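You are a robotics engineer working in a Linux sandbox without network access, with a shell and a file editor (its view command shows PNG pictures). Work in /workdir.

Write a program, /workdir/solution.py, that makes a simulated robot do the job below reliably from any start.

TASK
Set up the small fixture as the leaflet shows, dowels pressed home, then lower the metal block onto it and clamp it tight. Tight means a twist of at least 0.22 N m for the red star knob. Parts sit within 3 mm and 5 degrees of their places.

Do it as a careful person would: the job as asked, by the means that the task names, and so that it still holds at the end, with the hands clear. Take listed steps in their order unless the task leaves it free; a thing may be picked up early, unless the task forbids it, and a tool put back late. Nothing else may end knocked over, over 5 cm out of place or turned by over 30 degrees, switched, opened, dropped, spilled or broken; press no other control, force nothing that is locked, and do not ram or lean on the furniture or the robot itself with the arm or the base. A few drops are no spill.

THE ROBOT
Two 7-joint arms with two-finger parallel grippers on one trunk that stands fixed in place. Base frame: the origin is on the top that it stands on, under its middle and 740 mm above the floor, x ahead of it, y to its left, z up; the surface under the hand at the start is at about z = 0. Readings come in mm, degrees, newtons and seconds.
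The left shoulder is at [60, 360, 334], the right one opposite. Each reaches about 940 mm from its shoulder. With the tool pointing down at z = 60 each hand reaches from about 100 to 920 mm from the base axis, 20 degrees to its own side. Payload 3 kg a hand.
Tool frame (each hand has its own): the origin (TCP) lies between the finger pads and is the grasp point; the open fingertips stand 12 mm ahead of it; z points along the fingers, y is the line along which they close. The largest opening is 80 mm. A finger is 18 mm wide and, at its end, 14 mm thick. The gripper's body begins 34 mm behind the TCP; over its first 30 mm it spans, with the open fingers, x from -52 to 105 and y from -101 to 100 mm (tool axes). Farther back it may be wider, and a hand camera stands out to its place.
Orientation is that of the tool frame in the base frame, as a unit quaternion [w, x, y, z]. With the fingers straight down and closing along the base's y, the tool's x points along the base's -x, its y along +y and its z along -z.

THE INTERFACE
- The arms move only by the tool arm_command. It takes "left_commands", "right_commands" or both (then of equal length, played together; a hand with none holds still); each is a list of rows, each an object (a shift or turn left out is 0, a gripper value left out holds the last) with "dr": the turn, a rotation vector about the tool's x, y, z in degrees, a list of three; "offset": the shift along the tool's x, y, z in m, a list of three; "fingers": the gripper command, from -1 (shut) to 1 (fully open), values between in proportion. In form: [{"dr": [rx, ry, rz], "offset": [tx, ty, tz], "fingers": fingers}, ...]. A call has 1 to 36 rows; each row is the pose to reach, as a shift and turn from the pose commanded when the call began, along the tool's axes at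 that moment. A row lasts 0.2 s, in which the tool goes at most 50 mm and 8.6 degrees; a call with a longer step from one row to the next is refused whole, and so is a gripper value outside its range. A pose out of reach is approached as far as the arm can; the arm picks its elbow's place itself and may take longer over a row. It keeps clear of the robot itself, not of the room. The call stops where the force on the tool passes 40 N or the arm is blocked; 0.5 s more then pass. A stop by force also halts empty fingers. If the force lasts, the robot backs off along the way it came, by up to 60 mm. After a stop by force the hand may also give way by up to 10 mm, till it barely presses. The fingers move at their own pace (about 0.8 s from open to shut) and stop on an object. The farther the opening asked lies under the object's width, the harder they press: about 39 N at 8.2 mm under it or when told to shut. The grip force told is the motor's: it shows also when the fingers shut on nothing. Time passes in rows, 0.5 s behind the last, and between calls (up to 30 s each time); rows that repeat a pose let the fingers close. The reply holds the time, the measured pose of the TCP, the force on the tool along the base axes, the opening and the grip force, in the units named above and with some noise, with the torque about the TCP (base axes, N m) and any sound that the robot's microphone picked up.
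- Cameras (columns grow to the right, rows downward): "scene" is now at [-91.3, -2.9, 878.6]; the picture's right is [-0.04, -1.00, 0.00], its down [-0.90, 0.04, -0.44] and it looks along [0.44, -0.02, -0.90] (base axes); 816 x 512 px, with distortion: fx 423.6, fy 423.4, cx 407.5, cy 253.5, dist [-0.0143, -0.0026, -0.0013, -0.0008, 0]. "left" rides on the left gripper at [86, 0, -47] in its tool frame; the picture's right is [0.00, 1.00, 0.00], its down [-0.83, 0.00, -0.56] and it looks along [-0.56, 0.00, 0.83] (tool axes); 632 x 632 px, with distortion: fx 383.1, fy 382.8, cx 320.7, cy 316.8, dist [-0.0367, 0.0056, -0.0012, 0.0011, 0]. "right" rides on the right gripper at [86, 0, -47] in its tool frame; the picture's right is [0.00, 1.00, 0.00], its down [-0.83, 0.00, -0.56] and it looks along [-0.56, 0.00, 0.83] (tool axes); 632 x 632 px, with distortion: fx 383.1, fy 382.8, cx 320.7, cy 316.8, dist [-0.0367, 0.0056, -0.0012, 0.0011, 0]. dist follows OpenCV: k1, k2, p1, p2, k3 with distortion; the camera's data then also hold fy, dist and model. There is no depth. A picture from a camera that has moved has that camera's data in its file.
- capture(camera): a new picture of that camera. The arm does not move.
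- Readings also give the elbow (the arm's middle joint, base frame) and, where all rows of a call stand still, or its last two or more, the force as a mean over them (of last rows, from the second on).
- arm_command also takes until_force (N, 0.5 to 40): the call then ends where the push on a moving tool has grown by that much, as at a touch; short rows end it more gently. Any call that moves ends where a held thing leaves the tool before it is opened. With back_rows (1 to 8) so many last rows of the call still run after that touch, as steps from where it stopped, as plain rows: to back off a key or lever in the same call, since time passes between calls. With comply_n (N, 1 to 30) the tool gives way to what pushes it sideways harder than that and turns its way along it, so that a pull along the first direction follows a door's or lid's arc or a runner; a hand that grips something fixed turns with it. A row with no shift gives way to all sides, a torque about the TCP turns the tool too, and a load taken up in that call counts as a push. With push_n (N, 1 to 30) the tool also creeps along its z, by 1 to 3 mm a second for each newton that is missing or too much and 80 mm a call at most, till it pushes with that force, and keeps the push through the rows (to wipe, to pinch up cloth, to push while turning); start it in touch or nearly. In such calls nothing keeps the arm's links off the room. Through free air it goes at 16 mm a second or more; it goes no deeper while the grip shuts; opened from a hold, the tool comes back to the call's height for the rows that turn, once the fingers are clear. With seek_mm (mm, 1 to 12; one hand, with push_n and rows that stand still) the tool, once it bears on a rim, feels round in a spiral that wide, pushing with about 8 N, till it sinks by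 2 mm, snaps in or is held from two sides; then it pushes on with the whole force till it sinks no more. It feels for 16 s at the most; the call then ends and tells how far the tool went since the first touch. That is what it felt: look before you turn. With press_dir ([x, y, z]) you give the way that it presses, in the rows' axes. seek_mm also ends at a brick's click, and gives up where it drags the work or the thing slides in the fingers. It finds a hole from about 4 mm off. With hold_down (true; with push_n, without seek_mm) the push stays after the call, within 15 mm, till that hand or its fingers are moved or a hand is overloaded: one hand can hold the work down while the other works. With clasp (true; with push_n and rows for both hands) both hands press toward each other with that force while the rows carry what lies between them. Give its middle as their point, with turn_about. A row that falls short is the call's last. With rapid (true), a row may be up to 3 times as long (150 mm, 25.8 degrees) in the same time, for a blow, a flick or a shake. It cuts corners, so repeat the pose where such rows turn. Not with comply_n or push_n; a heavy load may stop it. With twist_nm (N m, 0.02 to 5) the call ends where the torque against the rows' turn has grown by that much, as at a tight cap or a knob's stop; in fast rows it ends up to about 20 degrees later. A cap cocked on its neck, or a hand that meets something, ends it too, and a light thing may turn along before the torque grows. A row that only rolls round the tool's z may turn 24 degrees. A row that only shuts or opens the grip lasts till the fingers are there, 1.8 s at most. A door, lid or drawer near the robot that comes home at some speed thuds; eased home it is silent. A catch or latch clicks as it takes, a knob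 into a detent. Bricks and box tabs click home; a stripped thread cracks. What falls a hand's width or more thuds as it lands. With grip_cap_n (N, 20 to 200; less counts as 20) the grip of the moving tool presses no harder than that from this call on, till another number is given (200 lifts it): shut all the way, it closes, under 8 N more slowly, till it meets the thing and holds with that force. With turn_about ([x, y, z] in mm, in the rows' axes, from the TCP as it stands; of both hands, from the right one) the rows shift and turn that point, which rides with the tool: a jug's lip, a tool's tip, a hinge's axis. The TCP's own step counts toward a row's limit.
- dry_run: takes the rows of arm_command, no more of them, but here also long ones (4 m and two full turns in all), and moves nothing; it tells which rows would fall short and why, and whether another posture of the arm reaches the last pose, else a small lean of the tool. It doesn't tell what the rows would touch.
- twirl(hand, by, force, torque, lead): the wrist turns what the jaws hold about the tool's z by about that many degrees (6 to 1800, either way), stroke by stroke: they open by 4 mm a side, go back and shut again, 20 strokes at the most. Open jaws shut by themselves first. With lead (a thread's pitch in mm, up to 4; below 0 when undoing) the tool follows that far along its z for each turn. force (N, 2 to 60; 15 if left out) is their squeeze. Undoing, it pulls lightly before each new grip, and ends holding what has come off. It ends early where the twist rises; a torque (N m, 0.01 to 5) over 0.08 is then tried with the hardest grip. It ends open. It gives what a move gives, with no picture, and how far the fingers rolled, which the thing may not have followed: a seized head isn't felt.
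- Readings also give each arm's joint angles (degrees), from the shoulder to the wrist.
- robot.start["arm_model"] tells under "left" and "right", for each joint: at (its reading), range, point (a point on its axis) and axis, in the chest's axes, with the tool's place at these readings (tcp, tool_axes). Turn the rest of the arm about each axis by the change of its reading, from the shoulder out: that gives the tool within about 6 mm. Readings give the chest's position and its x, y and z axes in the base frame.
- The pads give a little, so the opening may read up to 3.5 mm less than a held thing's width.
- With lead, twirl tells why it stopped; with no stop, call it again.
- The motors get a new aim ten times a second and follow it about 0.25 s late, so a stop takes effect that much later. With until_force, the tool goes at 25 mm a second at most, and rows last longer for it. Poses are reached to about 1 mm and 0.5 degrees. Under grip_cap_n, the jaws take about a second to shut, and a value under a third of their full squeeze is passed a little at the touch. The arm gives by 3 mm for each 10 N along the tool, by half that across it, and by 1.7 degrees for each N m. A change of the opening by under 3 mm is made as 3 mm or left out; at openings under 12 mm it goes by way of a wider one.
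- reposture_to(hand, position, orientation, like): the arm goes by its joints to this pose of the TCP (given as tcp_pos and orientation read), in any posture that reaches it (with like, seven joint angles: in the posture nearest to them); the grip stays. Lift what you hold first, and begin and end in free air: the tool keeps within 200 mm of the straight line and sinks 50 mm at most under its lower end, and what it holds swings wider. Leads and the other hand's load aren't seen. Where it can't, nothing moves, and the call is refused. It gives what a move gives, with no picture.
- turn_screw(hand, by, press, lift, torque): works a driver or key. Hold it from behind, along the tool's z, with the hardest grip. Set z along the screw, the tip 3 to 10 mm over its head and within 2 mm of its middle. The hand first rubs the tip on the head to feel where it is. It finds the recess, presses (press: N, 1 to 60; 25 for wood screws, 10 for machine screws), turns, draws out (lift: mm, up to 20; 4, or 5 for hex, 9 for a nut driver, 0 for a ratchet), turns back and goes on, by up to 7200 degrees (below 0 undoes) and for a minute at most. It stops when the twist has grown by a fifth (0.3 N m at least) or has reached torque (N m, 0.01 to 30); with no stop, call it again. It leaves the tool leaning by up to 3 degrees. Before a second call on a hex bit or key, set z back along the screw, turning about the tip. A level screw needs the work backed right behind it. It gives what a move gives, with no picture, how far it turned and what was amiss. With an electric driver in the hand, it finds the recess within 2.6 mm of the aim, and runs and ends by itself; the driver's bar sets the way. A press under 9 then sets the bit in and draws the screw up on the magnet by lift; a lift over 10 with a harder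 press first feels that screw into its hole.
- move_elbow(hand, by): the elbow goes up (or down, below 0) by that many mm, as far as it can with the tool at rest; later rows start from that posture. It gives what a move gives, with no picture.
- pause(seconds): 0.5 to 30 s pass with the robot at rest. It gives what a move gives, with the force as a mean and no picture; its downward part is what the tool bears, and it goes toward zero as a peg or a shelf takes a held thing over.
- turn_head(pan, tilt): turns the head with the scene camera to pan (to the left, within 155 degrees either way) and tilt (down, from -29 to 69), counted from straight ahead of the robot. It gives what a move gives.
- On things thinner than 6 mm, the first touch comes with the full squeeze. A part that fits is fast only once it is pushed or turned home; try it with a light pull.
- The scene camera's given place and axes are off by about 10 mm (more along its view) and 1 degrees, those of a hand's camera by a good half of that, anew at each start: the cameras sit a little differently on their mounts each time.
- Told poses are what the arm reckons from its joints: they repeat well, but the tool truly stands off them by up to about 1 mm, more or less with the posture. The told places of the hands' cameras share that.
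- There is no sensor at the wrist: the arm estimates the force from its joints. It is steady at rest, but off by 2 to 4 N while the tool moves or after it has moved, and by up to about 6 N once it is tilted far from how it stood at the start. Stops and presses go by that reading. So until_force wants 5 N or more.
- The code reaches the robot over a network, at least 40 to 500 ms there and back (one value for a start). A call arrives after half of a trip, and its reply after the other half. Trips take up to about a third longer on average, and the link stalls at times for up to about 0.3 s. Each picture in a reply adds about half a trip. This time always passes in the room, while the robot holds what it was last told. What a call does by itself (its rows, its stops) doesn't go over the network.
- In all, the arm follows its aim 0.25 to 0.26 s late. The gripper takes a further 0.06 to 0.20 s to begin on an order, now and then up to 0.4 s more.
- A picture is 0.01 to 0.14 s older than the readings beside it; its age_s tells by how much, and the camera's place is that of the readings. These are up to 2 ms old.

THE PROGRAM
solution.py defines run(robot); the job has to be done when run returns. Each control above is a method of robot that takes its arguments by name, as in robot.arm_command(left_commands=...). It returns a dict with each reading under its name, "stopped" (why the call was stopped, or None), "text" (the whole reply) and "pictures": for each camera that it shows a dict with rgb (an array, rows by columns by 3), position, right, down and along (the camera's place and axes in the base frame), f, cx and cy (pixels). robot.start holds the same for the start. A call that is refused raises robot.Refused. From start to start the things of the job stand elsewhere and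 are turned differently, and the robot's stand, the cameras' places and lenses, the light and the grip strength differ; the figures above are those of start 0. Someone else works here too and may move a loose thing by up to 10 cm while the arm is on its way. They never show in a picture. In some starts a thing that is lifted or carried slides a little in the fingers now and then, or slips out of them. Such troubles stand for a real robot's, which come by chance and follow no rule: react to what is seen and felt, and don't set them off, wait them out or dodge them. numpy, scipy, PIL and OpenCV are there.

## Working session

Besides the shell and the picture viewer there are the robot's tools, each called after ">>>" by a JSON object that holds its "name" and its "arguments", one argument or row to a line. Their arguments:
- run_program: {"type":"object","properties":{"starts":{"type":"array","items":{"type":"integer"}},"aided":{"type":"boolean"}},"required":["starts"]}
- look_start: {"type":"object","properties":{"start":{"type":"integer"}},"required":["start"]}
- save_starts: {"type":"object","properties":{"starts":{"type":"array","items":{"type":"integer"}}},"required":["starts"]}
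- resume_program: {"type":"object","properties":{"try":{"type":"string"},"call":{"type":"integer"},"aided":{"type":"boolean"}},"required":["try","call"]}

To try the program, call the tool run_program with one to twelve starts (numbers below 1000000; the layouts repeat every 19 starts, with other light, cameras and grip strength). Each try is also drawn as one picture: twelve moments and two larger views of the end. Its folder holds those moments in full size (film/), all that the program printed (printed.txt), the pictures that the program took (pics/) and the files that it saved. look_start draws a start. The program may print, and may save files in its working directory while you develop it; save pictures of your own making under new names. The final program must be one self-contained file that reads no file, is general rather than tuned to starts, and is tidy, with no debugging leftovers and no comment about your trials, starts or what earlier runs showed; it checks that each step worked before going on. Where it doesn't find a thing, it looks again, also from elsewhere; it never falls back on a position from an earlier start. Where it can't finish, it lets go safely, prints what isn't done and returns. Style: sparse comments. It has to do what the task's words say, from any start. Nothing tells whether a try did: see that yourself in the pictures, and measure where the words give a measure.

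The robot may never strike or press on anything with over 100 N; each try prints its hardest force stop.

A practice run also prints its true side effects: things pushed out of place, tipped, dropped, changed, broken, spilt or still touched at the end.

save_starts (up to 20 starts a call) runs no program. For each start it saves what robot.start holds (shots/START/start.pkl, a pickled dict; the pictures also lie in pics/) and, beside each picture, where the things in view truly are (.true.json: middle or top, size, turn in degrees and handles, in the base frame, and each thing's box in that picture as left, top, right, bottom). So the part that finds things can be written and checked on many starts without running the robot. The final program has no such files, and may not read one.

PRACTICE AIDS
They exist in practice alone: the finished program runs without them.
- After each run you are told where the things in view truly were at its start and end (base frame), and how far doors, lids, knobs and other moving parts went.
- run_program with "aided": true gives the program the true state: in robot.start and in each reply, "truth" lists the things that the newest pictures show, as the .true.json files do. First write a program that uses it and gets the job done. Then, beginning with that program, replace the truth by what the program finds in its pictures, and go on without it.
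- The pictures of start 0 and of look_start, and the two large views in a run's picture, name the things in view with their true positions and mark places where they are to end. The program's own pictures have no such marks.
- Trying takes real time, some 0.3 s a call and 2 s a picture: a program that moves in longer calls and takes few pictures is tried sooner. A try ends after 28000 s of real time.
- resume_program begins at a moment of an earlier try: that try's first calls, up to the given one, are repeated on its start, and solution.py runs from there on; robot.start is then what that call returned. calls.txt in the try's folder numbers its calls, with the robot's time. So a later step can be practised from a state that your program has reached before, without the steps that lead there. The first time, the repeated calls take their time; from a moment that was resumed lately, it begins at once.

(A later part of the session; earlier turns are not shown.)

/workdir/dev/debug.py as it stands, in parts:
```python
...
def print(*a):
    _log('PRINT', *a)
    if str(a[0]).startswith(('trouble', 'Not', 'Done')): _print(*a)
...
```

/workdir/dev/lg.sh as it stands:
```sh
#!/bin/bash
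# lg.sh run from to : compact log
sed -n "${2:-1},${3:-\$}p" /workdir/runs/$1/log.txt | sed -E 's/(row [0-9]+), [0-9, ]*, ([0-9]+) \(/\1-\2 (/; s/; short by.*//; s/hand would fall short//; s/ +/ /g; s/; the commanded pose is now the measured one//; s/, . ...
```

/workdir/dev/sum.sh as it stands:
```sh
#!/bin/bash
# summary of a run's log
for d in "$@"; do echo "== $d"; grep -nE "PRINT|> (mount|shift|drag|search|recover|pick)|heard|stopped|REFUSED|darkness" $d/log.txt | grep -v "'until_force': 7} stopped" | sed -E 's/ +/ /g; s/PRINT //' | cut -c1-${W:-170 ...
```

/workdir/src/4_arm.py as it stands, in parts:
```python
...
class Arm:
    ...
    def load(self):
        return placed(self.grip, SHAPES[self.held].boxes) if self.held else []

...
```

>>> {"name": "run_program", "arguments": {
  "starts": [2,13,14,15,16,17,18],
  "aided": true
}}

```text
start 2: the program crashed; ended at 14 s after 24 calls; force stops 0; side effects: none; picture: runs/023_start2/film.png
truly, at the start (base frame, mm): pallet plate middle [245.0, 259.0, 9.0], turned 41.0 degrees; metal block middle [147.0, -57.0, 29.0], turned 180.0 degrees; clamp strap middle [179.0, -253.0, 6.0], turned 63.0 degrees; thin dowel middle [301.0, 420.0, 6.0], turned 106.0 degrees; thick dowel middle [168.0, 54.0, 8.0], turned -172.0 degrees; red star knob middle [405.0, -249.0, 12.0], turned 110.0 degrees; leaflet middle [623.0, -6.0, 133.0], turned -88.0 degrees; dowel holder middle [415.0, 270.0, 8.0], turned -90.0 degrees
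truly, at the end (base frame, mm): pallet plate middle [245.0, 259.0, 9.0], turned 41.0 degrees; metal block middle [147.0, -57.0, 29.0], turned 180.0 degrees; clamp strap middle [179.0, -253.0, 6.0], turned 63.0 degrees; thin dowel middle [301.0, 420.0, 6.0], turned 106.0 degrees; thick dowel middle [168.0, 54.0, 8.0], turned -172.0 degrees; red star knob middle [405.0, -249.0, 12.0], turned 110.0 degrees; leaflet middle [623.0, -6.0, 133.0], turned -88.0 degrees
Traceback (most recent call last):
  File "solution.py", line 1090, in park
    self.move(arm, goal)
    ~~~~~~~~~^^^^^^^^^^^
  File "solution.py", line 1080, in move
    raise Trouble(f"the {arm.side} arm finds no way")
<run_path>.Trouble: the left arm finds no way

During handling of the above exception, another exception occurred:

Traceback (most recent call last):
  File "solution.py", line 1700, in run
    Job(robot).work()
    ~~~~~~~~~~~~~~~^^
  File "solution.py", line 1783, in _work2
    if self.robot.start['clock'] < 1: return _work(self)
                                             ~~~~~^^^^^^
  File "solution.py", line 1683, in work
    self.prepare()
    ~~~~~~~~~~~~^^
  File "solution.py", line 1672, in prepare
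    self.survey()
    ~~~~~~~~~~~^^
  File "solution.py", line 1755, in g
    r = f(self, *a, **k)
  File "solution.py", line 1164, in survey
    self.park(arm)
    ~~~~~~~~~^^^^^
  File "solution.py", line 1093, in park
    self.move(arm, goal)
    ~~~~~~~~~^^^^^^^^^^^
  File "solution.py", line 1080, in move
    raise Trouble(f"the {arm.side} arm finds no way")
<run_path>.Trouble: the left arm finds no way

start 13: the program crashed; ended at 2531 s after 1158 calls; force stops 0; side effects: none; picture: runs/023_start13/film.png
truly, at the start (base frame, mm): pallet plate middle [160.0, 114.0, 9.0], turned 64.0 degrees; metal block middle [452.0, -390.0, 29.0], turned -89.0 degrees; clamp strap middle [289.0, -302.0, 6.0], turned 9.0 degrees; thin dowel middle [359.0, 199.0, 6.0], turned 75.0 degrees; thick dowel middle [374.0, -55.0, 8.0], turned 22.0 degrees; leaflet middle [524.0, -100.0, 133.0], turned -90.0 degrees; dowel holder middle [315.0, 120.0, 8.0], turned -90.0 degrees
truly, at the end (base frame, mm): pallet plate middle [225.0, -100.0, 59.0], turned -90.0 degrees; metal block middle [444.0, -348.0, 29.0], turned -178.0 degrees; clamp strap middle [289.0, -302.0, 6.0], turned 9.0 degrees; thin dowel middle [225.0, -67.0, 68.0], turned 41.0 degrees; thick dowel middle [225.0, -133.0, 68.0], turned -32.0 degrees; red star knob middle [182.0, -390.0, 12.0], turned -82.0 degrees; leaflet middle [524.0, -99.0, 133.0], turned -90.0 degrees; dowel holder middle [315.0, 120.0, 8.0], turned -90.0 degrees
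run_code
  File "solution.py", line 1700, in run
    Job(robot).work()
    ~~~~~~~~~~~~~~~^^
  File "solution.py", line 1783, in _work2
    if self.robot.start['clock'] < 1: return _work(self)
                                             ~~~~~^^^^^^
  File "solution.py", line 1689, in work
    self.mount(name)
    ~~~~~~~~~~^^^^^^
  File "solution.py", line 1755, in g
    r = f(self, *a, **k)
  File "solution.py", line 1642, in mount
    self.set_right(name)
    ~~~~~~~~~~~~~~^^^^^^
  File "solution.py", line 1755, in g
    r = f(self, *a, **k)
  File "solution.py", line 1419, in set_right
    T = self.locate(name)
  File "solution.py", line 1755, in g
    r = f(self, *a, **k)
  File "solution.py", line 1296, in locate
    T = self.hunt(name, spot, seeds)
  File "solution.py", line 1755, in g
    r = f(self, *a, **k)
  File "solution.py", line 1269, in hunt
    return Hunt(views, name, spot, things).find(seeds) if len(views) > 1 else None
           ~~~~~~~~~~~~~~~~~~~~~~~~~~~~~~~~~~~~^^^^^^^
  File "solution.py", line 666, in find
    leaning, more = self.best([], True)
                    ~~~~~~~~~^^^^^^^^^^
  File "solution.py", line 1774, in _best2
    T, q = _best(self, seeds, leaning); _log('PRINT best', leaning, _short(T), T is not None and T[2, :3] * 100, 'q %.2f' % q); return T, q
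           ~~~~~^^^^^^^^^^^^^^^^^^^^^^
  File "solution.py", line 652, in best
    ranked = sorted((self.best_place(R) for R in attitudes(self.name, leaning)), key=lambda pair: -pair[0])
  File "solution.py", line 652, in <genexpr>
    ranked = sorted((self.best_place(R) for R in attitudes(self.name, leaning)), key=lambda pair: -pair[0])
                     ~~~~~~~~~~~~~~~^^^
  File "solution.py", line 640, in best_place
    scores += ((view.sample(uv, field) * np.c_[np.cos(angle), np.sin(angle)]).sum(2) * view.contains(uv)).mean(1)
                ~~~~~~~~~~~^^^^^^^^^^^
  File "solution.py", line 327, in sample
    return cv2.remap(self.image if image is None else image, uv[..., 0], uv[..., 1], cv2.INTER_LINEAR,
           ~~~~~~~~~^^^^^^^^^^^^^^^^^^^^^^^^^^^^^^^^^^^^^^^^^^^^^^^^^^^^^^^^^^^^^^^^^^^^^^^^^^^^^^^^^^
                     borderMode=cv2.BORDER_REPLICATE)
                     ^^^^^^^^^^^^^^^^^^^^^^^^^^^^^^^^
cv2.error: OpenCV(4.12.0) /io/opencv/modules/imgproc/src/imgwarp.cpp:1703: error: (-215:Assertion failed) !_map1.empty() in function 'remap'

start 14: the program crashed; ended at 13 s after 24 calls; force stops 0; side effects: none; picture: runs/023_start14/film.png
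truly, at the start (base frame, mm): pallet plate middle [173.0, 216.0, 9.0], turned 151.0 degrees; metal block middle [382.0, -243.0, 29.0], turned 126.0 degrees; clamp strap middle [198.0, -56.0, 6.0], turned 142.0 degrees; thin dowel middle [437.0, 64.0, 6.0], turned 162.0 degrees; thick dowel middle [238.0, 67.0, 8.0], turned -176.0 degrees; red star knob middle [189.0, -286.0, 12.0], turned 168.0 degrees; leaflet middle [581.0, -57.0, 133.0], turned -92.0 degrees; dowel holder middle [415.0, 170.0, 8.0], turned -90.0 degrees
truly, at the end (base frame, mm): pallet plate middle [173.0, 216.0, 9.0], turned 151.0 degrees; metal block middle [382.0, -243.0, 29.0], turned 126.0 degrees; clamp strap middle [198.0, -56.0, 6.0], turned 142.0 degrees; thin dowel middle [437.0, 64.0, 6.0], turned 162.0 degrees; thick dowel middle [238.0, 67.0, 8.0], turned -176.0 degrees; red star knob middle [189.0, -286.0, 12.0], turned 168.0 degrees; leaflet middle [581.0, -57.0, 133.0], turned -92.0 degrees
Traceback (most recent call last):
  File "solution.py", line 1090, in park
    self.move(arm, goal)
    ~~~~~~~~~^^^^^^^^^^^
  File "solution.py", line 1080, in move
    raise Trouble(f"the {arm.side} arm finds no way")
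<run_path>.Trouble: the left arm finds no way

During handling of the above exception, another exception occurred:

Traceback (most recent call last):
  File "solution.py", line 1700, in run
    Job(robot).work()
    ~~~~~~~~~~~~~~~^^
  File "solution.py", line 1783, in _work2
    if self.robot.start['clock'] < 1: return _work(self)
                                             ~~~~~^^^^^^
  File "solution.py", line 1683, in work
    self.prepare()
    ~~~~~~~~~~~~^^
  File "solution.py", line 1672, in prepare
    self.survey()
    ~~~~~~~~~~~^^
  File "solution.py", line 1755, in g
    r = f(self, *a, **k)
  File "solution.py", line 1164, in survey
    self.park(arm)
    ~~~~~~~~~^^^^^
  File "solution.py", line 1093, in park
    self.move(arm, goal)
    ~~~~~~~~~^^^^^^^^^^^
  File "solution.py", line 1080, in move
    raise Trouble(f"the {arm.side} arm finds no way")
<run_path>.Trouble: the left arm finds no way

start 15: the program crashed; ended at 12 s after 24 calls; force stops 0; side effects: none; picture: runs/023_start15/film.png
truly, at the start (base frame, mm): pallet plate middle [294.0, 336.0, 9.0], turned -85.0 degrees; metal block middle [180.0, -50.0, 29.0], turned 62.0 degrees; clamp strap middle [263.0, -259.0, 6.0], turned 111.0 degrees; thin dowel middle [396.0, 384.0, 6.0], turned 58.0 degrees; thick dowel middle [226.0, 80.0, 8.0], turned -90.0 degrees; red star knob middle [433.0, -175.0, 12.0], turned -29.0 degrees; leaflet middle [597.0, 53.0, 133.0], turned -90.0 degrees; dowel holder middle [415.0, 270.0, 8.0], turned -90.0 degrees
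truly, at the end (base frame, mm): pallet plate middle [294.0, 336.0, 9.0], turned -85.0 degrees; metal block middle [180.0, -50.0, 29.0], turned 62.0 degrees; clamp strap middle [263.0, -259.0, 6.0], turned 111.0 degrees; thin dowel middle [396.0, 384.0, 6.0], turned 58.0 degrees; thick dowel middle [226.0, 80.0, 8.0], turned -90.0 degrees; red star knob middle [433.0, -175.0, 12.0], turned -29.0 degrees; leaflet middle [597.0, 53.0, 133.0], turned -90.0 degrees
Traceback (most recent call last):
  File "solution.py", line 1090, in park
    self.move(arm, goal)
    ~~~~~~~~~^^^^^^^^^^^
  File "solution.py", line 1080, in move
    raise Trouble(f"the {arm.side} arm finds no way")
<run_path>.Trouble: the left arm finds no way

During handling of the above exception, another exception occurred:

Traceback (most recent call last):
  File "solution.py", line 1700, in run
    Job(robot).work()
    ~~~~~~~~~~~~~~~^^
  File "solution.py", line 1783, in _work2
    if self.robot.start['clock'] < 1: return _work(self)
                                             ~~~~~^^^^^^
  File "solution.py", line 1683, in work
    self.prepare()
    ~~~~~~~~~~~~^^
  File "solution.py", line 1672, in prepare
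    self.survey()
    ~~~~~~~~~~~^^
  File "solution.py", line 1755, in g
    r = f(self, *a, **k)
  File "solution.py", line 1164, in survey
    self.park(arm)
    ~~~~~~~~~^^^^^
  File "solution.py", line 1093, in park
    self.move(arm, goal)
    ~~~~~~~~~^^^^^^^^^^^
  File "solution.py", line 1080, in move
    raise Trouble(f"the {arm.side} arm finds no way")
<run_path>.Trouble: the left arm finds no way

start 16: the program ran to its end; ended at 2517 s after 1086 calls; force stops 0; side effects: none; picture: runs/023_start16/film.png
truly, at the start (base frame, mm): pallet plate middle [240.0, 300.0, 9.0], turned 124.0 degrees; metal block middle [237.0, -141.0, 29.0], turned 10.0 degrees; clamp strap middle [392.0, -323.0, 6.0], turned 27.0 degrees; thin dowel middle [324.0, 181.0, 6.0], turned 21.0 degrees; thick dowel middle [469.0, 20.0, 8.0], turned -48.0 degrees; red star knob middle [362.0, -119.0, 12.0], turned 143.0 degrees; leaflet middle [630.0, 44.0, 133.0], turned -90.0 degrees; dowel holder middle [415.0, 270.0, 8.0], turned -90.0 degrees
truly, at the end (base frame, mm): pallet plate middle [325.0, 50.0, 59.0], turned -90.0 degrees; metal block middle [326.0, 50.0, 97.0], turned -90.0 degrees; clamp strap middle [380.0, 50.0, 132.0], turned -90.0 degrees; red star knob middle [387.0, 50.0, 150.0], turned -15.0 degrees
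trouble: the right arm was stopped on its way: stopped in row 31 (right hand): the held thing left the tool; the commanded pose is now the measured one
trouble: the right arm was stopped on its way: stopped in row 3 (right hand): the held thing left the tool; the commanded pose is now the measured one
trouble: the left arm was stopped on its way: stopped in row 28 (left hand): the held thing left the tool; the commanded pose is now the measured one
trouble: the left arm was stopped on its way: stopped in row 21 (left hand): the held thing left the tool; the commanded pose is now the measured one
Done

start 17: the program crashed; ended at 21 s after 12 calls; force stops 2, the hardest at 56 N; side effects: none; picture: runs/023_start17/film.png
truly, at the start (base frame, mm): pallet plate middle [178.0, 44.0, 9.0], turned -101.0 degrees; metal block middle [207.0, -205.0, 29.0], turned 65.0 degrees; clamp strap middle [275.0, -396.0, 6.0], turned 41.0 degrees; thin dowel middle [495.0, 132.0, 6.0], turned 82.0 degrees; thick dowel middle [556.0, 199.0, 8.0], turned 32.0 degrees; red star knob middle [473.0, -155.0, 12.0], turned 91.0 degrees; leaflet middle [623.0, -94.0, 133.0], turned -92.0 degrees; dowel holder middle [415.0, 170.0, 8.0], turned -90.0 degrees
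truly, at the end (base frame, mm): pallet plate middle [178.0, 44.0, 9.0], turned -101.0 degrees; metal block middle [207.0, -205.0, 29.0], turned 65.0 degrees; clamp strap middle [275.0, -396.0, 6.0], turned 41.0 degrees; thin dowel middle [495.0, 132.0, 6.0], turned 82.0 degrees; thick dowel middle [556.0, 199.0, 8.0], turned 32.0 degrees; red star knob middle [473.0, -155.0, 12.0], turned 91.0 degrees; leaflet middle [623.0, -94.0, 133.0], turned -92.0 degrees
Traceback (most recent call last):
  File "solution.py", line 1090, in park
    self.move(arm, goal)
    ~~~~~~~~~^^^^^^^^^^^
  File "solution.py", line 1082, in move
    raise Trouble(f"the {arm.side} arm was stopped on its way: {arm.stopped}")
<run_path>.Trouble: the left arm was stopped on its way: stopped in row 35 (left hand): the force on the tool passed its limit at 40 N (the readings are from after the stop) (hand on the other arm); the commanded pose is now the measured one

During handling of the above exception, another exception occurred:

Traceback (most recent call last):
  File "solution.py", line 1700, in run
    Job(robot).work()
    ~~~~~~~~~~~~~~~^^
  File "solution.py", line 1783, in _work2
    if self.robot.start['clock'] < 1: return _work(self)
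                                             ~~~~~^^^^^^
  File "solution.py", line 1683, in work
    self.prepare()
    ~~~~~~~~~~~~^^
  File "solution.py", line 1672, in prepare
    self.survey()
    ~~~~~~~~~~~^^
  File "solution.py", line 1755, in g
    r = f(self, *a, **k)
  File "solution.py", line 1164, in survey
    self.park(arm)
    ~~~~~~~~~^^^^^
  File "solution.py", line 1093, in park
    self.move(arm, goal)
    ~~~~~~~~~^^^^^^^^^^^
  File "solution.py", line 1082, in move
    raise Trouble(f"the {arm.side} arm was stopped on its way: {arm.stopped}")
<run_path>.Trouble: the left arm was stopped on its way: stopped in row 4 (right hand): the force on the tool passed its limit at 56 N (the readings are from after the stop) (hand on the other arm); the commanded pose is now the measured one

start 18: the program crashed; ended at 11 s after 24 calls; force stops 0; side effects: none; picture: runs/023_start18/film.png
truly, at the start (base frame, mm): pallet plate middle [254.0, 244.0, 9.0], turned 136.0 degrees; metal block middle [301.0, -301.0, 29.0], turned -138.0 degrees; clamp strap middle [337.0, -166.0, 6.0], turned -147.0 degrees; thin dowel middle [187.0, 65.0, 6.0], turned 0.0 degrees; thick dowel middle [377.0, 187.0, 8.0], turned 28.0 degrees; red star knob middle [257.0, -102.0, 12.0], turned -45.0 degrees; leaflet middle [580.0, 190.0, 133.0], turned -98.0 degrees; dowel holder middle [415.0, 270.0, 8.0], turned -90.0 degrees
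truly, at the end (base frame, mm): pallet plate middle [254.0, 244.0, 9.0], turned 136.0 degrees; metal block middle [301.0, -301.0, 29.0], turned -138.0 degrees; clamp strap middle [337.0, -166.0, 6.0], turned -147.0 degrees; thin dowel middle [187.0, 65.0, 6.0], turned 0.0 degrees; thick dowel middle [377.0, 187.0, 8.0], turned 28.0 degrees; red star knob middle [257.0, -102.0, 12.0], turned -45.0 degrees
Traceback (most recent call last):
  File "solution.py", line 1090, in park
    self.move(arm, goal)
    ~~~~~~~~~^^^^^^^^^^^
  File "solution.py", line 1080, in move
    raise Trouble(f"the {arm.side} arm finds no way")
<run_path>.Trouble: the left arm finds no way

During handling of the above exception, another exception occurred:

Traceback (most recent call last):
  File "solution.py", line 1700, in run
    Job(robot).work()
    ~~~~~~~~~~~~~~~^^
  File "solution.py", line 1783, in _work2
    if self.robot.start['clock'] < 1: return _work(self)
                                             ~~~~~^^^^^^
  File "solution.py", line 1683, in work
    self.prepare()
    ~~~~~~~~~~~~^^
  File "solution.py", line 1672, in prepare
    self.survey()
    ~~~~~~~~~~~^^
  File "solution.py", line 1755, in g
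    r = f(self, *a, **k)
  File "solution.py", line 1164, in survey
    self.park(arm)
    ~~~~~~~~~^^^^^
  File "solution.py", line 1093, in park
    self.move(arm, goal)
    ~~~~~~~~~^^^^^^^^^^^
  File "solution.py", line 1080, in move
    raise Trouble(f"the {arm.side} arm finds no way")
<run_path>.Trouble: the left arm finds no way
```

```bash
cd /workdir; for s in 2 17 18; do dev/lg.sh 023_start$s 1 9; done; python3 - <<'E'
import pickle,numpy as np
for i in range(19):
    s=pickle.load(open(f'shots/{i}/start.pkl','rb'))
    print(i,*[np.round(s[h+k]).astype(int) for h in ('left','right') for k in ('_tcp_pos','_joint angles')])
E
```

```text
#1 t1 l [519.6 355. 400. ] f [-1. -0.7 -1.1] o 80.0 q [ 1 -18 -1 128 0 70 1] 
#2 t2 r [ 588.6 -121. 400.3] f [ 0.4 0.1 -0.5] o 80.0 q [ 20 4 5 104 0 73 24] 
#4 t6 l [428.3 618.1 399.8] f [-1.7 -1.2 0.8] o 80.0 q [-11 -21 -21 129 -8 71 -28] 
#5 t7 move_e l [428.3 618. 399.8] f [-1.6 -1.3 0.5] o 80.0 q [-11 -21 -21 129 -8 71 -28] {'by': 400} left hand out of reach, approached as far as the 
#6 t8 move_e l [428.3 618. 399.8] f [-1.5 -1.6 0.6] o 80.0 q [-11 -21 -21 129 -8 71 -28] {'by': 400} left hand out of reach, approached as far as the 
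dry_run: left : row 22-27 (row 22: the arm would meet the other arm
dry_run: left : row 28-33 (row 28: the arm would meet the other arm
dry_run: left : row 31-36 (row 31: the arm would meet the other arm
#1 t1 l [655.4 184. 399.8] f [-0.6 0.9 -0.1] o 79.9 q [13 11 4 94 -1 75 17] 
#2 t3 r [ 446.1 -270.2 400.1] f [-0.3 1.1 0.1] o 79.9 q [ -4 -30 14 138 7 72 6] 
#4 t8 l [429.1 618. 399.7] f [ 0.5 -0.4 0.4] o 79.9 q [ -9 -21 -23 129 -8 71 -28] 
#5 t9 move_e l [429.1 618. 399.7] f [ 0.6 -0.5 0.5] o 79.9 q [ -9 -21 -23 129 -8 71 -28] {'by': 400} left hand out of reach, approached as far as the 
#6 t10 move_e l [429.1 618. 399.7] f [ 0.6 -0.5 0.4] o 79.9 q [ -9 -21 -23 129 -8 71 -28] {'by': 400} left hand out of reach, approached as far as the
#8 t18 l [449.2 -63.6 381.8] f [-0.2 0.2 -0.2] o 79.9 q [ 18 3 30 107 -2 70 49] stopped in row 35 (left hand): the force on the tool passed its limit 
#9 t19 l [449.1 -63.3 381.9] f [ 0. 0.3 -0.2] o 79.9 q [ 18 3 30 108 -2 70 49] {'until_force': 15} 
#10 t20 move_e l [449.1 -63.3 381.9] f [-0.1 0.3 -0.2] o 79.9 q [ 18 3 30 108 -2 70 49] {'by': 400} left hand out of reach, approached as far as the a
#1 t1 l [528.6 423.6 400.3] f [-0.2 0.2 -0.4] o 80.0 q [ -8 -15 0 125 0 70 -8] 
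#2 t2 r [ 639.9 -139.9 400.2] f [ 1.8 -0.5 -1.8] o 80.0 q [16 11 5 95 -1 75 22] 
#4 t6 l [428.6 617.8 400. ] f [ 0.2 0.1 -0.4] o 80.0 q [-17 -20 -16 129 -6 70 -30] 
#5 t6 move_e l [428.7 617.8 400. ] f [ 0.2 0. -0.4] o 80.0 q [-17 -20 -16 129 -6 70 -30] {'by': 400} left hand out of reach, approached as far as the 
#6 t7 move_e l [428.7 617.8 400. ] f [ 0.2 0. -0.3] o 80.0 q [-17 -20 -16 129 -6 70 -30] {'by': 400} left hand out of reach, approached as far as the 
dry_run: left : row 24-27 (row 24: the arm would meet the other arm
dry_run: left : row 30-33 (row 30: the arm would meet the other arm
dry_run: left : row 33-36 (row 33: the arm would meet the other arm
0 [449 367 344] [ -1 -29   0 146   0  63  -1] [603 -77 319] [ 23  12   5 105  -1  63  28]
1 [480  67 404] [ 28  -8   6 118   1  71  34] [ 462 -316  316] [  3 -24   3 146   2  58   5]
2 [519 355 388] [  1 -17  -1 129   0  68   1] [ 589 -121  329] [ 20   6   5 112   0  63  25]
3 [551 111 311] [ 22   2   5 120   0  59  27] [ 533 -377  416] [  0 -16  -1 123   0  72  -2]
4 [485 290 381] [  6 -22   3 135   1  68   8] [ 620 -288  326] [  5   3   2 115   0  61   8]
5 [510 216 312] [ 11 -12   6 135   2  57  17] [ 535 -224  404] [ 10 -12   6 121   1  71  15]
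6 [532  70 391] [ 25  -1   7 111   0  70  32] [ 410 -323  356] [  1 -36   4 150   3  67   4]
7 [559 218 321] [ 11  -4   5 125   0  59  16] [ 636 -255  329] [  6   7   5 110  -1  63  11]
8 [563 289 344] [  5  -7   3 125   0  62   8] [ 488 -181  370] [ 14 -16   8 130   3  66  21]
9 [452 302 351] [  6 -28   2 144   1  64   8] [ 506 -123  392] [ 23 -10   5 120   1  69  27]
10 [564 362 414] [  0 -10  -1 118   0  72   0] [ 573 -360  389] [  0  -8   0 119   0  69   0]
11 [661 154 381] [14 14  6 93 -1 73 20] [ 438 -333  348] [  1 -31   3 146   2  64   3]
12 [514 118 341] [ 20  -6   8 124   1  62  27] [ 588 -297  413] [  4  -5   3 113   0  72   7]
13 [483  41 410] [ 27  -6   9 114   1  72  36] [ 458 -322  318] [  2 -25   3 146   2  59   4]
14 [522 372 365] [ -1 -16   0 131   0  65  -1] [ 665 -192  319] [ 12  14   4 101  -1  64  16]
15 [508 272 408] [  5 -18   5 127   2  71  10] [ 533 -120  341] [ 21  -3   6 121   0  62  27]
16 [611 326 399] [  3  -2   1 110   0  71   4] [ 598 -280  413] [  4  -3   4 110   0  73   8]
17 [656 184 348] [ 13  12   4 100  -1  68  17] [ 446 -270  320] [ -4 -27  16 147   8  59   6]
18 [529 424 319] [ -8 -12   0 134   0  58  -8] [ 640 -140  373] [16 11  5 98 -1 71 22]
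```

```bash
cd /workdir; W=150 dev/sum.sh runs/023_start16 runs/023_start13
```

```text
== runs/023_start16
65: > mount plate
99: > pick right plate <[240.1 298.3 9.1] y-144.6>
117: #136 t269 arm_co r [325.6 69. 102.3] f [0.8 1.1 0.8] o 1.9 q [ 35 31 29 114 -29 70 -9] stopped in row 31 (right hand): the held thing left the to
118: trouble: the right arm was stopped on its way: stopped in row 31 (right hand): the held thing left the tool; the commanded pose is now the measur
119: > recover plate
123: > mount plate
154: best False <[320.4 51.1 67.2] y3.8> [-17.7 3.1 -98.4] q 0.97
161: > pick right plate <[320.4 51.1 67.2] y3.8>
177: #191 t376 arm_co r [317.4 52.7 160.7] f [ 0.3 -1.1 2. ] o 3.4 q [ 55 26 14 110 -29 86 -185] stopped in row 3 (right hand): the held thing left th
178: trouble: the right arm was stopped on its way: stopped in row 3 (right hand): the held thing left the tool; the commanded pose is now the measure
179: > recover plate
183: > mount plate
212: best False <[361.5 49. 25.8] y-1.9> [-99.8 5.6 -2.6] q 0.39
213: best True <[355.7 50.1 33.3] y1.1> [ 69.4 -0.2 -72. ] q 0.42
239: best False <[367.4 -18.7 77.6] y140.1> [-2.5 99.9 -2. ] q 0.29
240: best True <[316.7 47.7 46.9] y-1.6> [ 78.9 5.9 -61.2] q 0.44
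263: best False <[355. 116.3 10. ] y90.0> [ 0. 2.2 -100. ] q 0.35
264: best True <[355. 116.3 10. ] y90.0> [ 0. 2.2 -100. ] q 0.35
288: best False <[324.6 51.1 58.9] y1.0> [ 0.6 -0. -100. ] q 0.97
295: > pick right plate <[324.6 51.1 58.9] y1.0>
313: watch 0.79
314: #340 t785 arm_co r [162. 119.3 92.3] f [ 1.9 -0.5 -3.3] o 55.9 q [ 76 26 -11 124 51 65 29] {'until_force': 8} stopped in row 17 (right hand): TOU
345: best False <[158.7 119.2 79.1] y15.3> [ -0.5 -100. -0.1] q 0.97
355: > pick left plate <[158.7 119.2 79.1] y15.3>
375: watch 0.68
376: #399 t920 arm_co l [426.8 440.2 18. ] f [ 1.2 1.7 -4.5] o 56.4 q [ 7 34 -16 126 2 66 -11] {'until_force': 8} stopped in row 15 (left hand): TOUCH
398: best False <[401.1 441.5 8.4] y91.2> [ -1.1 0. 100. ] q 0.89
413: > pick left plate <[399.5 438.9 9. ] y91.4>
428: #444 t997 arm_co l [325.3 30.2 117.9] f [ 1. 2.1 -0.8] o 16.3 q [ 26 17 31 133 -27 62 -12] heard: thud | stopped in row 28 (left hand): the held 
429: trouble: the left arm was stopped on its way: stopped in row 28 (left hand): the held thing left the tool; the commanded pose is now the measured
430: > recover plate
434: > mount plate
454: best False <[322.8 51.3 64.9] y-0.8> [ -1. -7.8 -99.7] q 0.91
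461: > pick right plate <[322.8 51.3 64.9] y-0.8>
480: watch 0.93
481: #489 t1094 arm_co r [ 521.3 -283.9 91.8] f [ 0.9 2.2 -3.5] o 55.9 q [-39 25 35 137 57 45 36] {'until_force': 8} stopped in row 17 (right hand): T
504: best False <[323.4 44.9 20. ] y-4.6> [ 98.3 11.9 -14.3] q 0.35
505: best True <[368.9 80.6 43.4] y-92.1> [ 7.8 35.1 -93.3] q 0.36
516: best False <[ 519.7 -280.2 79.5] y-163.2> [ -0. -100. 0.1] q 0.76
521: > pick right plate <[ 519.7 -280.2 79.5] y-163.2>
538: watch 0.63
560: best False <[ 519.6 -278.9 8.4] y31.0> [ 0.1 -0.2 100. ] q 0.96
574: > pick right plate <[ 519. -279. 9.1] y31.0>
594: watch 0.81
601: #594 t1324 arm_co r [325.3 89.6 64.5] f [-1.1 0.2 -0.3] o 55.9 q [ 29 30 30 125 -31 41 -7] {'until_force': 10} stopped in row 12 (right hand): TO
602: short -0.2
609: check plate [-0.2 -0.2 0.2] 0.4 0.86
610: > mount thin
647: > pick right thin <[323.8 179.9 6. ] y101.9>
669: watch 0.87
677: short 2.4
684: check thin [0.3 0. 0.1] 0.4 0.88
700: #681 t1497 arm_co r [323.9 81.9 95.1] f [ 0.4 1.2 18. ] o 0.0 q [ 55 19 4 135 -3 26 -59] heard: snap
706: > mount thick
740: > shift thick list
742: > drag thick
748: #731 t1628 arm_co l [466. 22.2 29.7] f [ 1.3 0.5 -0.5] o 0.0 q [ 21 33 16 123 5 35 46] {'until_force': 6} stopped in row 16 (left hand): TOUCH
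785: > shift thick list
789: > pick left thick <[485.4 -30.4 8. ] y-45.6>
805: #791 t1752 arm_co l [ 503.1 -147. 139.2] f [ 1. 0.8 -0.2] o 0.0 q [ 21 40 33 97 -27 51 -61] heard: thud | stopped in row 21 (left hand): the held
806: trouble: the left arm was stopped on its way: stopped in row 21 (left hand): the held thing left the tool; the commanded pose is now the measured
807: > recover thick
811: > mount thick
855: best False <[ 502.9 -135.7 5.4] y-115.8> [-100. -0. 0.2] q 0.59
856: best True <[ 502.9 -135.4 5.8] y-116.5> [-99.9 -3.5 2.7] q 0.53
874: > pick left thick <[ 502.9 -134.7 8. ] y-118.1>
893: watch 0.87
901: short 2.4
908: check thick [-0.4 0.9 -0.3] 0.4 0.66
923: #896 t1965 arm_co l [326.6 13.1 94.4] f [-0.9 1.7 16.8] o 0.0 q [ 44 10 8 149 -4 21 -65] heard: snap
928: > mount block
953: > pick left block <[ 236.1 -141.8 28.9] y100.7>
972: watch 0.82
980: short 0.2
987: check block [ 0.5 0.2 -0.2] 0.9 0.83
988: > mount strap
1001: > pick right strap <[ 391.5 -322.9 6. ] y118.3>
1020: watch 0.85
1027: #977 t2121 arm_co r [382.4 50.1 150.8] f [-0.7 1.7 0. ] o 23.6 q [ 31 11 21 138 -46 26 -89] {'until_force': 10} stopped in row 21 (right hand): 
1028: short 8.1
1032: watch 0.82
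1040: short 0.1
1047: check strap [0. 0. 0.4] 0.5 0.91
1048: > mount knob
1063: > pick left knob <[ 361.2 -118.7 11.5] y125.9>
1084: watch 0.9
1091: #1021 t2223 arm_co l [387.1 49.6 162. ] f [ 1.4 -0.4 0. ] o 38.4 q [ 41 1 2 146 2 34 43] {'until_force': 10} stopped in row 13 (left hand): TOUC
1092: short 8.5
1099: check knob [-0.8 0.1 -0. ] 0.3 0.85
1115: check knob [-0.7 0. 3.4] 0.3 0.87
1120: #1048 t2449 twirl r [387.3 50.1 151.9] f [1.1 1.4 0.6] o 58.3 q [ 36 13 16 133 -7 35 68] {'by': 720, 'force': 20, 'torque': 0.225, 'lead': 1.25}
1139: twists [-15. -15. -14.] [17. 20. 35. 32. 30. 34. 40. 53. 40. 41. 44. 38. 45. 60.]
1145: check knob [-1.3 -0. 1.7] 0.6 0.92
1161: Done
== runs/023_start13
69: > mount plate
95: > pick right plate <[160.5 114. 9.4] y154.3>
116: watch 0.73
123: #136 t263 arm_co r [225.6 -61.8 71.5] f [ 0.2 -1.4 -4.5] o 56.2 q [ 30 5 28 163 -16 16 -16] {'until_force': 10} stopped in row 7 (right hand): TO
124: short 7.3
128: watch 0.76
135: #142 t273 arm_co r [225.5 -60.7 72.7] f [ 0.3 -3.6 -1.8] o 56.2 q [ 30 5 28 163 -16 18 -16] {'until_force': 10} stopped in row 6 (right hand): TO
136: short 8.4
137: #143 t276 arm_co r [225.7 -62. 63.9] f [ 1.1 -0.4 -4.7] o 56.2 q [ 31 7 26 162 -21 18 -12] {'push_n': 8, 'seek_mm': 4, 'press_dir': [-0.087598815
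139: short -0.5
146: check plate [-0.1 -1.5 -0.5] 0.6 0.91
147: > mount thin
178: > pick right thin <[359.7 199.5 6. ] y150.4>
190: #193 t377 arm_co r [349.9 201.8 41.3] f [ 0.6 -0.4 -0.5] o 0.0 q [ 48 49 26 96 -62 66 -39] stopped in row 6 (right hand): the held thing left the
191: trouble: the thin was not lifted
192: > recover thin
196: > mount thin
226: best False <[344.7 207.6 4.3] y141.9> [-100. -0. -0.2] q 0.52
227: best True <[343.3 206.5 6.7] y-44.8> [-93.4 -5.6 35.3] q 0.47
254: > pick left thin <[345.7 208. 6. ] y-31.7>
273: watch 0.82
280: #272 t520 arm_co l [227.7 -58.4 87.3] f [ 2.5 0.9 -0.6] o 10.4 q [ -7 52 46 157 -37 -32 -49] {'until_force': 8} stopped in row 9 (left hand): TOU
281: short 2.1
288: check thin [-0.2 -1.2 -0.1] 0.8 0.75
303: #291 t552 arm_co l [224.8 -66.3 94.8] f [ 1. 0.8 16.9] o 0.0 q [ -16 66 80 139 -81 66 -121] heard: snap
309: > mount thick
345: > shift thick list
347: > drag thick
353: #343 t699 arm_co l [367.1 -58.6 29.9] f [ 0.1 -0.9 0. ] o 0.0 q [-90 -40 142 120 48 49 10] {'until_force': 6} stopped in row 16 (left hand): TOUC
389: > shift thick list
395: > pick left thick <[380.5 -26.5 8. ] y18.0>
412: #407 t823 arm_co l [268.8 47.8 96.4] f [-0.3 -0.7 -1.1] o 0.0 q [-69 -4 128 160 13 18 35] heard: thud | stopped in row 11 (left hand): the held t
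413: trouble: the left arm was stopped on its way: stopped in row 11 (left hand): the held thing left the tool; the commanded pose is now the measured
414: > recover thick
418: > mount thick
447: best False <[273.5 39.3 7. ] y-13.2> [-100. 0. 0.3] q 0.45
448: best True <[270.5 40.2 6. ] y-12.6> [-93. 0.2 36.6] q 0.46
465: best False <[380.7 -27.4 7.9] y18.0> [-100. 0. -0.] q 0.00
466: best True None False q 0.00
494: best False <[380.4 -26.2 7.8] y18.0> [-100. -0. 0.] q 0.00
495: best True None False q 0.00
507: best False <[ 223.2 -126.6 65.8] y-97.9> [-100. 0. -0.] q 0.31
508: best True <[ 217. -133.7 73.9] y-170.4> [-72.2 8. 68.7] q 0.32
535: best False <[297.7 -82.1 8.8] y116.1> [-100. -0. -0.1] q 0.32
536: best True <[282.8 -80.1 3.5] y-86.8> [-94.1 -2. 33.9] q 0.37
548: best False <[ 284.8 -108.2 12.3] y-96.6> [-100. 0. -0.] q 0.30
549: best True <[ 284.8 -128.4 11.8] y92.9> [-71.4 -5.1 69.8] q 0.31
561: best False <[ 329.4 -106.6 19.7] y-111.8> [-100. -0. -0.1] q 0.41
562: best True <[ 329.3 -104.8 22.2] y-89.2> [-96.1 -16.6 22. ] q 0.42
574: best False <[ 224.8 -132.5 65.6] y-1.6> [ -0.2 -0.2 100. ] q 0.34
575: best True <[ 203.5 -106.3 23.9] y-13.4> [-75.8 -24.1 60.6] q 0.32
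576: > search thick
597: trouble: the thick is nowhere to be seen
598: > recover thick
601: > mount thick
628: best False <[273.3 39. 6.4] y-14.3> [-100. 0. 0.3] q 0.41
629: best True <[274.8 39.4 10.2] y156.2> [-91.2 -4.6 40.7] q 0.47
650: best False None False q 0.00
651: best True None False q 0.00
686: best False None False q 0.00
687: best True None False q 0.00
699: best False <[ 226.3 -126.8 76. ] y-89.4> [-100. 0. -0.] q 0.50
700: best True <[ 216.6 -133.2 73.7] y-179.6> [-77.5 -1.1 63.1] q 0.36
707: > pick left thick <[ 226.3 -126.8 76. ] y-89.4>
720: trouble: the thick was not gripped well
721: > recover thick
725: > mount thick
745: best False <[271.5 40.3 4.4] y169.0> [-100. 0. -0.1] q 0.42
746: best True <[274.7 39.7 10.2] y160.5> [-90.9 8.2 40.9] q 0.49
752: > drag thick
790: best False <[264.8 57. 7. ] y167.5> [-100. -0. -0.4] q 0.52
791: best True <[266.7 57.8 10.3] y158.2> [-91.3 -3.4 40.6] q 0.48
829: > pick left thick <[263.9 58.2 8. ] y-8.5>
849: watch 0.89
857: short 2.5
864: check thick [-0.2 1.4 -0.4] 0.4 0.78
881: #906 t1892 arm_co l [ 225.3 -133.8 95.1] f [-0.4 0.5 20.6] o 0.0 q [ 84 20 -11 133 8 27 -54] heard: snap
886: > mount block
918: > shift block list
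925: > pick right block <[ 448.5 -390.6 28.4] y0.3>
941: #970 t2003 arm_co r [ 443.4 -397.1 169.8] f [-0.2 -0.9 0.1] o 0.0 q [-54 -16 52 158 22 34 6] heard: thud | stopped in row 22 (right hand): the he
942: trouble: the right arm was stopped on its way: stopped in row 22 (right hand): the held thing left the tool; the commanded pose is now the measur
943: > recover block
947: > mount block
964: best False <[ 466.4 -325.2 26.6] y-2.0> [ 99.3 -11.2 2.6] q 0.31
965: best True <[ 465.6 -323.8 27.9] y1.0> [ 3.9 0.5 -99.9] q 0.35
977: best False None False q 0.00
978: best True None False q 0.00
1001: best False None False q 0.00
1002: best True None False q 0.00
1024: best False None False q 0.00
1025: best True None False q 0.00
1039: best False <[ 454.9 -390.1 32.8] y-178.9> [ 19.4 -3.9 -98. ] q 0.12
1040: best True None False q 0.00
1061: best False <[ 223.8 -124.4 43.7] y178.7> [ 99. -1.1 -14.4] q 0.35
1062: best True <[212.5 -73.5 36.5] y-1.0> [ 43.9 -0. -89.8] q 0.43
1073: best False <[265. -86.6 27.5] y-143.0> [97.9 18.6 8.1] q 0.29
1074: best True <[304.9 -71.5 55.6] y-93.2> [-1.9 81.3 58.2] q 0.28
1085: best False <[ 248.9 -138.5 25.9] y-86.4> [ 15. 11.7 -98.2] q 0.33
1086: best True <[ 250.1 -126.1 40.3] y176.3> [83.7 -5.3 54.5] q 0.32
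1098: best False <[ 312.6 -102.9 210.7] y-17.9> [ 1.7 -99.9 2.8] q 0.30
```

```bash
cd /workdir; W=190 dev/lg.sh 023_start13 303 354; echo; W=190 dev/lg.sh 023_start13 918 968
```

```text
#291 t552 l [224.8 -66.3 94.8] f [ 1. 0.8 16.9] o 0.0 q [ -16 66 80 139 -81 66 -121] heard: snap
#292 t553 l [224.7 -66.2 94.2] f [ 0.8 1.8 19.3] o 0.0 q [ -16 66 80 139 -81 66 -121] 
#293 t554 l [224.7 -66.1 94.1] f [ 0.8 2.8 22.3] o 0.0 q [ -16 66 80 139 -81 66 -121] 
#294 t556 l [224.7 -65.9 94.1] f [ 2.3 -0.2 24. ] o 0.0 q [ -16 66 80 139 -81 65 -121] 
#295 t557 l [224.7 -66. 94.1] f [ 0.1 1.1 27. ] o 0.0 q [ -16 66 80 139 -81 65 -121] 
#296 t559 l [224.9 -64.4 123.7] f [-0.2 0.5 -0.1] o 0.0 q [ -18 65 84 139 -77 68 -122] 
> mount thick
> bring thick
> inspect thick
#297 t562 move_e l [224.6 -64.7 123.3] f [ 0. 0. -0.6] o 0.0 q [ 14 12 52 145 -21 28 -156] {'by': 400} left hand out of reach, approached as far as the arm can: row 1
#299 t570 l [489.5 353.2 304.6] f [0.5 0. 0. ] o 0.0 q [ -29 -21 29 142 12 57 -101] 
#300 t575 l [427.8 617.8 400.6] f [ 0.7 -1.2 0.1] o 0.0 q [-56 -21 19 129 7 70 -41] 
#301 t576 move_e l [427.8 617.8 400.7] f [ 0.7 -1.2 0. ] o 0.0 q [-56 -21 19 129 7 70 -41] {'by': 400} left hand out of reach, approached as far as the arm can: row 1
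#302 t577 move_e l [427.8 617.8 400.6] f [ 0.7 -1.2 0. ] o 0.0 q [-56 -21 19 129 7 70 -41] {'by': 400} left hand out of reach, approached as far as the arm can: row 1
#304 t585 l [ 451.6 -120.1 378.4] f [ 0.4 0.2 -0.6] o 0.0 q [-66 -34 100 96 34 79 29] 
#305 t586 l [ 449.7 -119.7 380.6] f [ 1.3 -0.1 -1. ] o 0.0 q [-66 -34 100 96 34 80 30] 
#306 t588 move_e l [ 450. -119.8 380.7] f [ 0.1 -0.2 0.2] o 0.0 q [-87 -15 132 97 12 73 43] {'by': 400} left hand out of reach, approached as far as the arm can: row 1
#307 t589 move_e l [ 449.8 -120. 380.5] f [ 0.2 -0.2 0.1] o 0.0 q [-86 -15 132 97 12 73 43] {'by': 400} left hand out of reach, approached as far as the arm can: row 1
#309 t597 l [429.9 618.7 399.2] f [ 1.1 -0.4 -0.4] o 0.0 q [-130 58 119 125 -48 93 5] 
#310 t598 l [428.8 617.8 399.9] f [ 1.2 -0.1 -0.8] o 0.0 q [-130 59 120 125 -48 92 5] 
#311 t599 move_e l [429.2 617.8 400.1] f [ 0.8 0.4 -0.6] o 0.0 q [-164 28 136 128 -20 74 -18] {'by': 400} left hand out of reach, approached as far as the arm can: row 1
pic 031 scene #312 ([374.0, -55.0, 8.0], 22.0, 90)
= ['knob']
#314 t603 l [429. 618. 400.1] f [ 0.7 0.4 -0.5] o 79.6 q [-163 28 136 128 -20 74 -18] 
#315 t604 move_e l [429. 618. 400.1] f [ 0.8 0.5 -0.4] o 79.6 q [-163 28 136 128 -20 74 -18] {'by': 400} left hand out of reach, approached as far as the arm can: row 1
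#317 t613 l [376.5 -28.6 159.5] f [ 0.4 -0.7 0.5] o 79.6 q [-93 -13 140 133 32 46 52] 
#318 t615 l [375.1 -57.9 138.4] f [ 0.6 0.9 -0.2] o 79.6 q [-90 -20 140 129 40 46 50] 
pic 032 left #319 ([374.0, -55.0, 8.0], 22.0, 90)
<[374.2 -54.6 8. ] y21.9>
#320 t616 move_e l [375.2 -57.7 138.3] f [ 1.3 0.5 -0.1] o 79.6 q [-103 -17 153 129 34 43 54] {'by': 400} left hand out of reach, approached as far as the arm can: row 1
#322 t625 l [427.6 592.5 398.2] f [ 1. -0.8 -0.4] o 79.6 q [-138 49 123 128 -39 86 2] 
#323 t626 l [428.7 617.5 400.3] f [ 0. -1.2 -0.6] o 79.6 q [-137 49 121 126 -40 86 -1] 
#324 t627 move_e l [429. 617.3 400.2] f [ 0.5 -0.6 -0.8] o 79.6 q [-157 32 131 128 -24 76 -14] {'by': 400} left hand out of reach, approached as far as the arm can: row 1
#325 t628 move_e l [428.6 617.7 400.1] f [ 0.2 0. -0.4] o 79.6 q [-163 28 135 128 -20 74 -18] {'by': 400} left hand out of reach, approached as far as the arm can: row 1
#327 t637 l [ 449.5 -119.7 378.9] f [-0.1 -0.6 -0.1] o 79.6 q [-92 -14 139 98 9 72 45] 
#328 t638 l [ 449. -120.1 380. ] f [-0.2 -0.7 -0.3] o 79.6 q [-92 -14 139 97 10 73 44] 
#329 t639 move_e l [ 449.1 -120.1 380. ] f [-0.1 -0.6 -0.2] o 79.6 q [-92 -14 139 97 10 73 44] {'by': 400} left hand out of reach, approached as far as the arm can: row 1
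#330 t640 move_e l [ 449.1 -120.1 380. ] f [-0.1 -0.7 -0.2] o 79.6 q [-92 -14 139 97 10 73 44] {'by': 400} left hand out of reach, approached as far as the arm can: row 1
#332 t648 l [426.9 618.5 397.8] f [ 0.8 -0.4 -0.5] o 79.6 q [-131 57 120 126 -47 91 4] 
#333 t650 l [428.9 618.4 400.1] f [ 0.7 -0.4 -0.9] o 79.6 q [-131 57 120 125 -47 91 4] 
#334 t651 move_e l [428.8 618.4 400.5] f [ 0.3 0.5 -1.2] o 79.6 q [-164 28 136 128 -20 74 -18] {'by': 400} left hand out of reach, approached as far as the arm can: row 1
> shift thick list
= False
> drag thick
#335 t664 move_e l [428.9 618.1 400.5] f [ 0.4 0.1 -1.3] o 79.6 q [-164 28 136 128 -20 74 -18] {'by': 400} left hand out of reach, approached as far as the arm can: row 1
#338 t684 l [429. 618.2 400.5] f [ 0.5 0. -1.4] o 0.0 q [-164 28 136 128 -20 74 -18] 
#339 t685 move_e l [429. 618.1 400.5] f [ 0.6 -0.1 -1.3] o 0.0 q [-164 28 136 128 -20 74 -18] {'by': 400} left hand out of reach, approached as far as the arm can: row 1
#341 t694 l [373.2 19.8 109.1] f [ 0.7 -0.5 -1.4] o 0.0 q [-95 -17 142 136 28 44 17] 
#342 t695 l [366.4 -57.8 55.2] f [ 1.3 -0.9 0. ] o 0.0 q [-92 -35 144 122 43 49 13] 
#343 t699 l [367.1 -58.6 29.9] f [ 0.1 -0.9 0. ] o 0.0 q [-90 -40 142 120 48 49 10] {'until_force': 6} stopped in row 16 (left hand): TOUCH
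#344 t703 l [372.1 -21. 29.6] f [-2.5 -3.1 8.1] o 0.0 q [-90 -38 141 126 49 48 5] {'push_n': 8} 

> shift block list
#945 t1974 move_e r [ 429. -618.7 400.3] f [ 0.8 -0.7 -0.4] o 79.9 q [-162 29 135 128 -21 74 -17] {'by': 400} right hand out of reach, approached as far as the arm can: row 1
#947 t1975 move_e r [ 429. -618.7 400.3] f [ 0.9 -0.8 -0.3] o 79.9 q [-162 29 135 128 -21 74 -17] {'by': 400} right hand out of reach, approached as far as the arm can: row 1
#949 t1976 move_e r [ 429. -618.6 400.3] f [ 0.9 -0.9 -0.2] o 79.9 q [-162 29 135 128 -21 74 -17] {'by': 400} right hand out of reach, approached as far as the arm can: row 1
#951 t1977 move_e r [ 429. -618.7 400.3] f [ 0.8 -0.9 -0.3] o 79.9 q [-162 29 135 128 -21 74 -17] {'by': 400} right hand out of reach, approached as far as the arm can: row 1
#953 t1978 move_e r [ 429. -618.7 400.3] f [ 0.8 -0.8 -0.3] o 79.9 q [-162 29 135 128 -21 74 -17] {'by': 400} right hand out of reach, approached as far as the arm can: row 1
#955 t1980 move_e r [ 429. -618.7 400.3] f [ 0.9 -0.9 -0.2] o 79.9 q [-162 29 135 128 -21 74 -17] {'by': 400} right hand out of reach, approached as far as the arm can: row 1
> pick right block <[ 448.5 -390.6 28.4] y0.3>
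#957 t1982 r [ 429. -618.6 400.3] f [ 1.2 -1. 0. ] o 72.0 q [-162 29 135 128 -22 74 -17] 
#958 t1982 move_e r [ 429. -618.5 400.3] f [ 1.3 -0.9 0. ] o 72.0 q [-162 29 135 128 -22 74 -17] {'by': 400} right hand out of reach, approached as far as the arm can: row 1
#960 t1987 r [ 446.3 -389.3 96.5] f [ 1.3 -0.7 -0.4] o 72.0 q [-91 29 76 154 -58 33 -55] 
pic 094 right #961 ([452.0, -390.0, 29.0], -89.0, 0)
fit block [-0.1 -1.3 -0.3] [0. 0. 0.1] q 0.82 at [ 448.5 -391.9 28.1]
#962 t1989 r [ 449.1 -391.7 67. ] f [ 1.1 -0.6 1. ] o 72.0 q [-81 31 64 151 -65 31 -50] {'until_force': 10} 
#963 t1991 r [ 448.9 -392.1 50.2] f [ 0.9 -1.7 1. ] o 72.0 q [-77 33 59 150 -70 30 -46] {'until_force': 10} 
#964 t1992 r [ 447.7 -392. 45.2] f [ 0.4 -1.5 0.5] o 72.0 q [-76 33 57 150 -71 29 -46] {'until_force': 10} 
pic 095 right #965 ([452.0, -390.0, 29.0], -89.0, 0)
fit block [ 0.2 -0.7 -0.2] [ 0. 0. -0.1] q 0.81 at [ 448.6 -392.6 27.9]
#966 t1994 r [ 447.9 -392.3 45.4] f [-1.7 -2.8 0.1] o 56.2 q [-76 34 57 150 -70 29 -46] 
#967 t1996 r [ 447.7 -391.9 70.4] f [ 1. -1.6 -8.1] o 56.2 q [-82 30 65 152 -63 30 -51] 
grip [-0.3 -0. 17.3] [ -0.5 0. -100. ]
> put_down right <[ 440. -400. 45.4] y-89.7>
#968 t1998 move_e r [ 447.8 -391.6 70.3] f [ 1.4 -2.2 -7.4] o 56.2 q [-55 14 43 156 -34 17 -71] {'by': 400} right hand out of reach, approached as far as the arm can: row 1
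#970 t2003 r [ 443.4 -397.1 169.8] f [-0.2 -0.9 0.1] o 0.0 q [-54 -16 52 158 22 34 6] heard: thud | stopped in row 22 (right hand): the held thing left the tool
PRINT trouble: the right arm was stopped on its way: stopped in row 22 (right hand): the held thing left the tool
> recover block
#971 t2004 pause r [ 443.2 -397.2 169.6] f [-0.7 -0.8 -0.1] o 0.0 q [-54 -16 52 158 22 34 6] {'seconds': 0.5} 
#972 t2006 pause r [ 443.2 -397.2 169.6] f [-0.6 -0.8 0. ] o 0.0 q [-54 -16 52 158 22 34 6] {'seconds': 0.5} 
#973 t2008 r [ 443.1 -396.4 230.8] f [-0.1 -1.8 -0.9] o 0.0 q [-48 -26 45 155 25 47 3] 
> mount block
> set_right block
> locate block
#974 t2010 move_e r [ 442.9 -396.6 230.3] f [ 0.5 -1.6 -1.1] o 0.0 q [-22 -20 17 156 8 44 16] {'by': 400} right hand out of reach, approached as far as the arm can: row 1
#976 t2013 r [ 427.7 -618.2 399.4] f [ 1.5 -0.6 -0.5] o 0.0 q [-28 -20 -6 130 -2 70 -33] 
pic 096 scene #977 ([444.0, -348.0, 29.0], -178.0, 0)
= ['knob']
> hunt block ndarray list
#979 t2016 r [ 427.7 -618.1 399.7] f [ 1.4 -0.6 -0.8] o 79.9 q [-28 -20 -6 130 -2 70 -33] 
#981 t2021 r [ 426.9 -357.4 222.4] f [ 1.4 -1.6 -1. ] o 79.9 q [-14 -14 14 149 4 60 -3] 
pic 097 right #982 ([444.0, -348.0, 29.0], -178.0, 0)
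#985 t2027 r [ 454.4 -421.7 211.7] f [ 0.1 -1.3 -1.1] o 79.9 q [ -6 -14 -3 154 -1 40 -108] 
pic 098 right #986 ([444.0, -348.0, 29.0], -178.0, 0)
#989 t2034 r [ 454.4 -369.7 238.9] f [ 0.7 -0.9 -2.3] o 79.9 q [-18 -15 14 148 12 55 33] 
#990 t2037 r [ 452.1 -343. 221.9] f [ 0.5 -0.6 -1.2] o 79.9 q [-22 -21 23 158 35 38 93] 
pic 099 right #991 ([444.0, -348.0, 29.0], -178.0, 0)
PRINT best False <[ 466.4 -325.2 26.6] y-2.0> [ 99.3 -11.2 2.6] q 0.31
PRINT best True <[ 465.6 -323.8 27.9] y1.0> [ 3.9 0.5 -99.9] q 0.35
> hunt block ndarray list
#992 t2062 move_e r [ 452. -343. 221.8] f [ 0.4 -0.6 -1.3] o 79.9 q [-22 -21 23 158 35 38 93] {'by': 400} right hand out of reach, approached as far as the arm can: row 1
#994 t2068 r [ 427.8 -618.5 399.6] f [ 0.2 0.8 -1.1] o 79.9 q [-24 -20 -10 129 -3 70 -32] 
```

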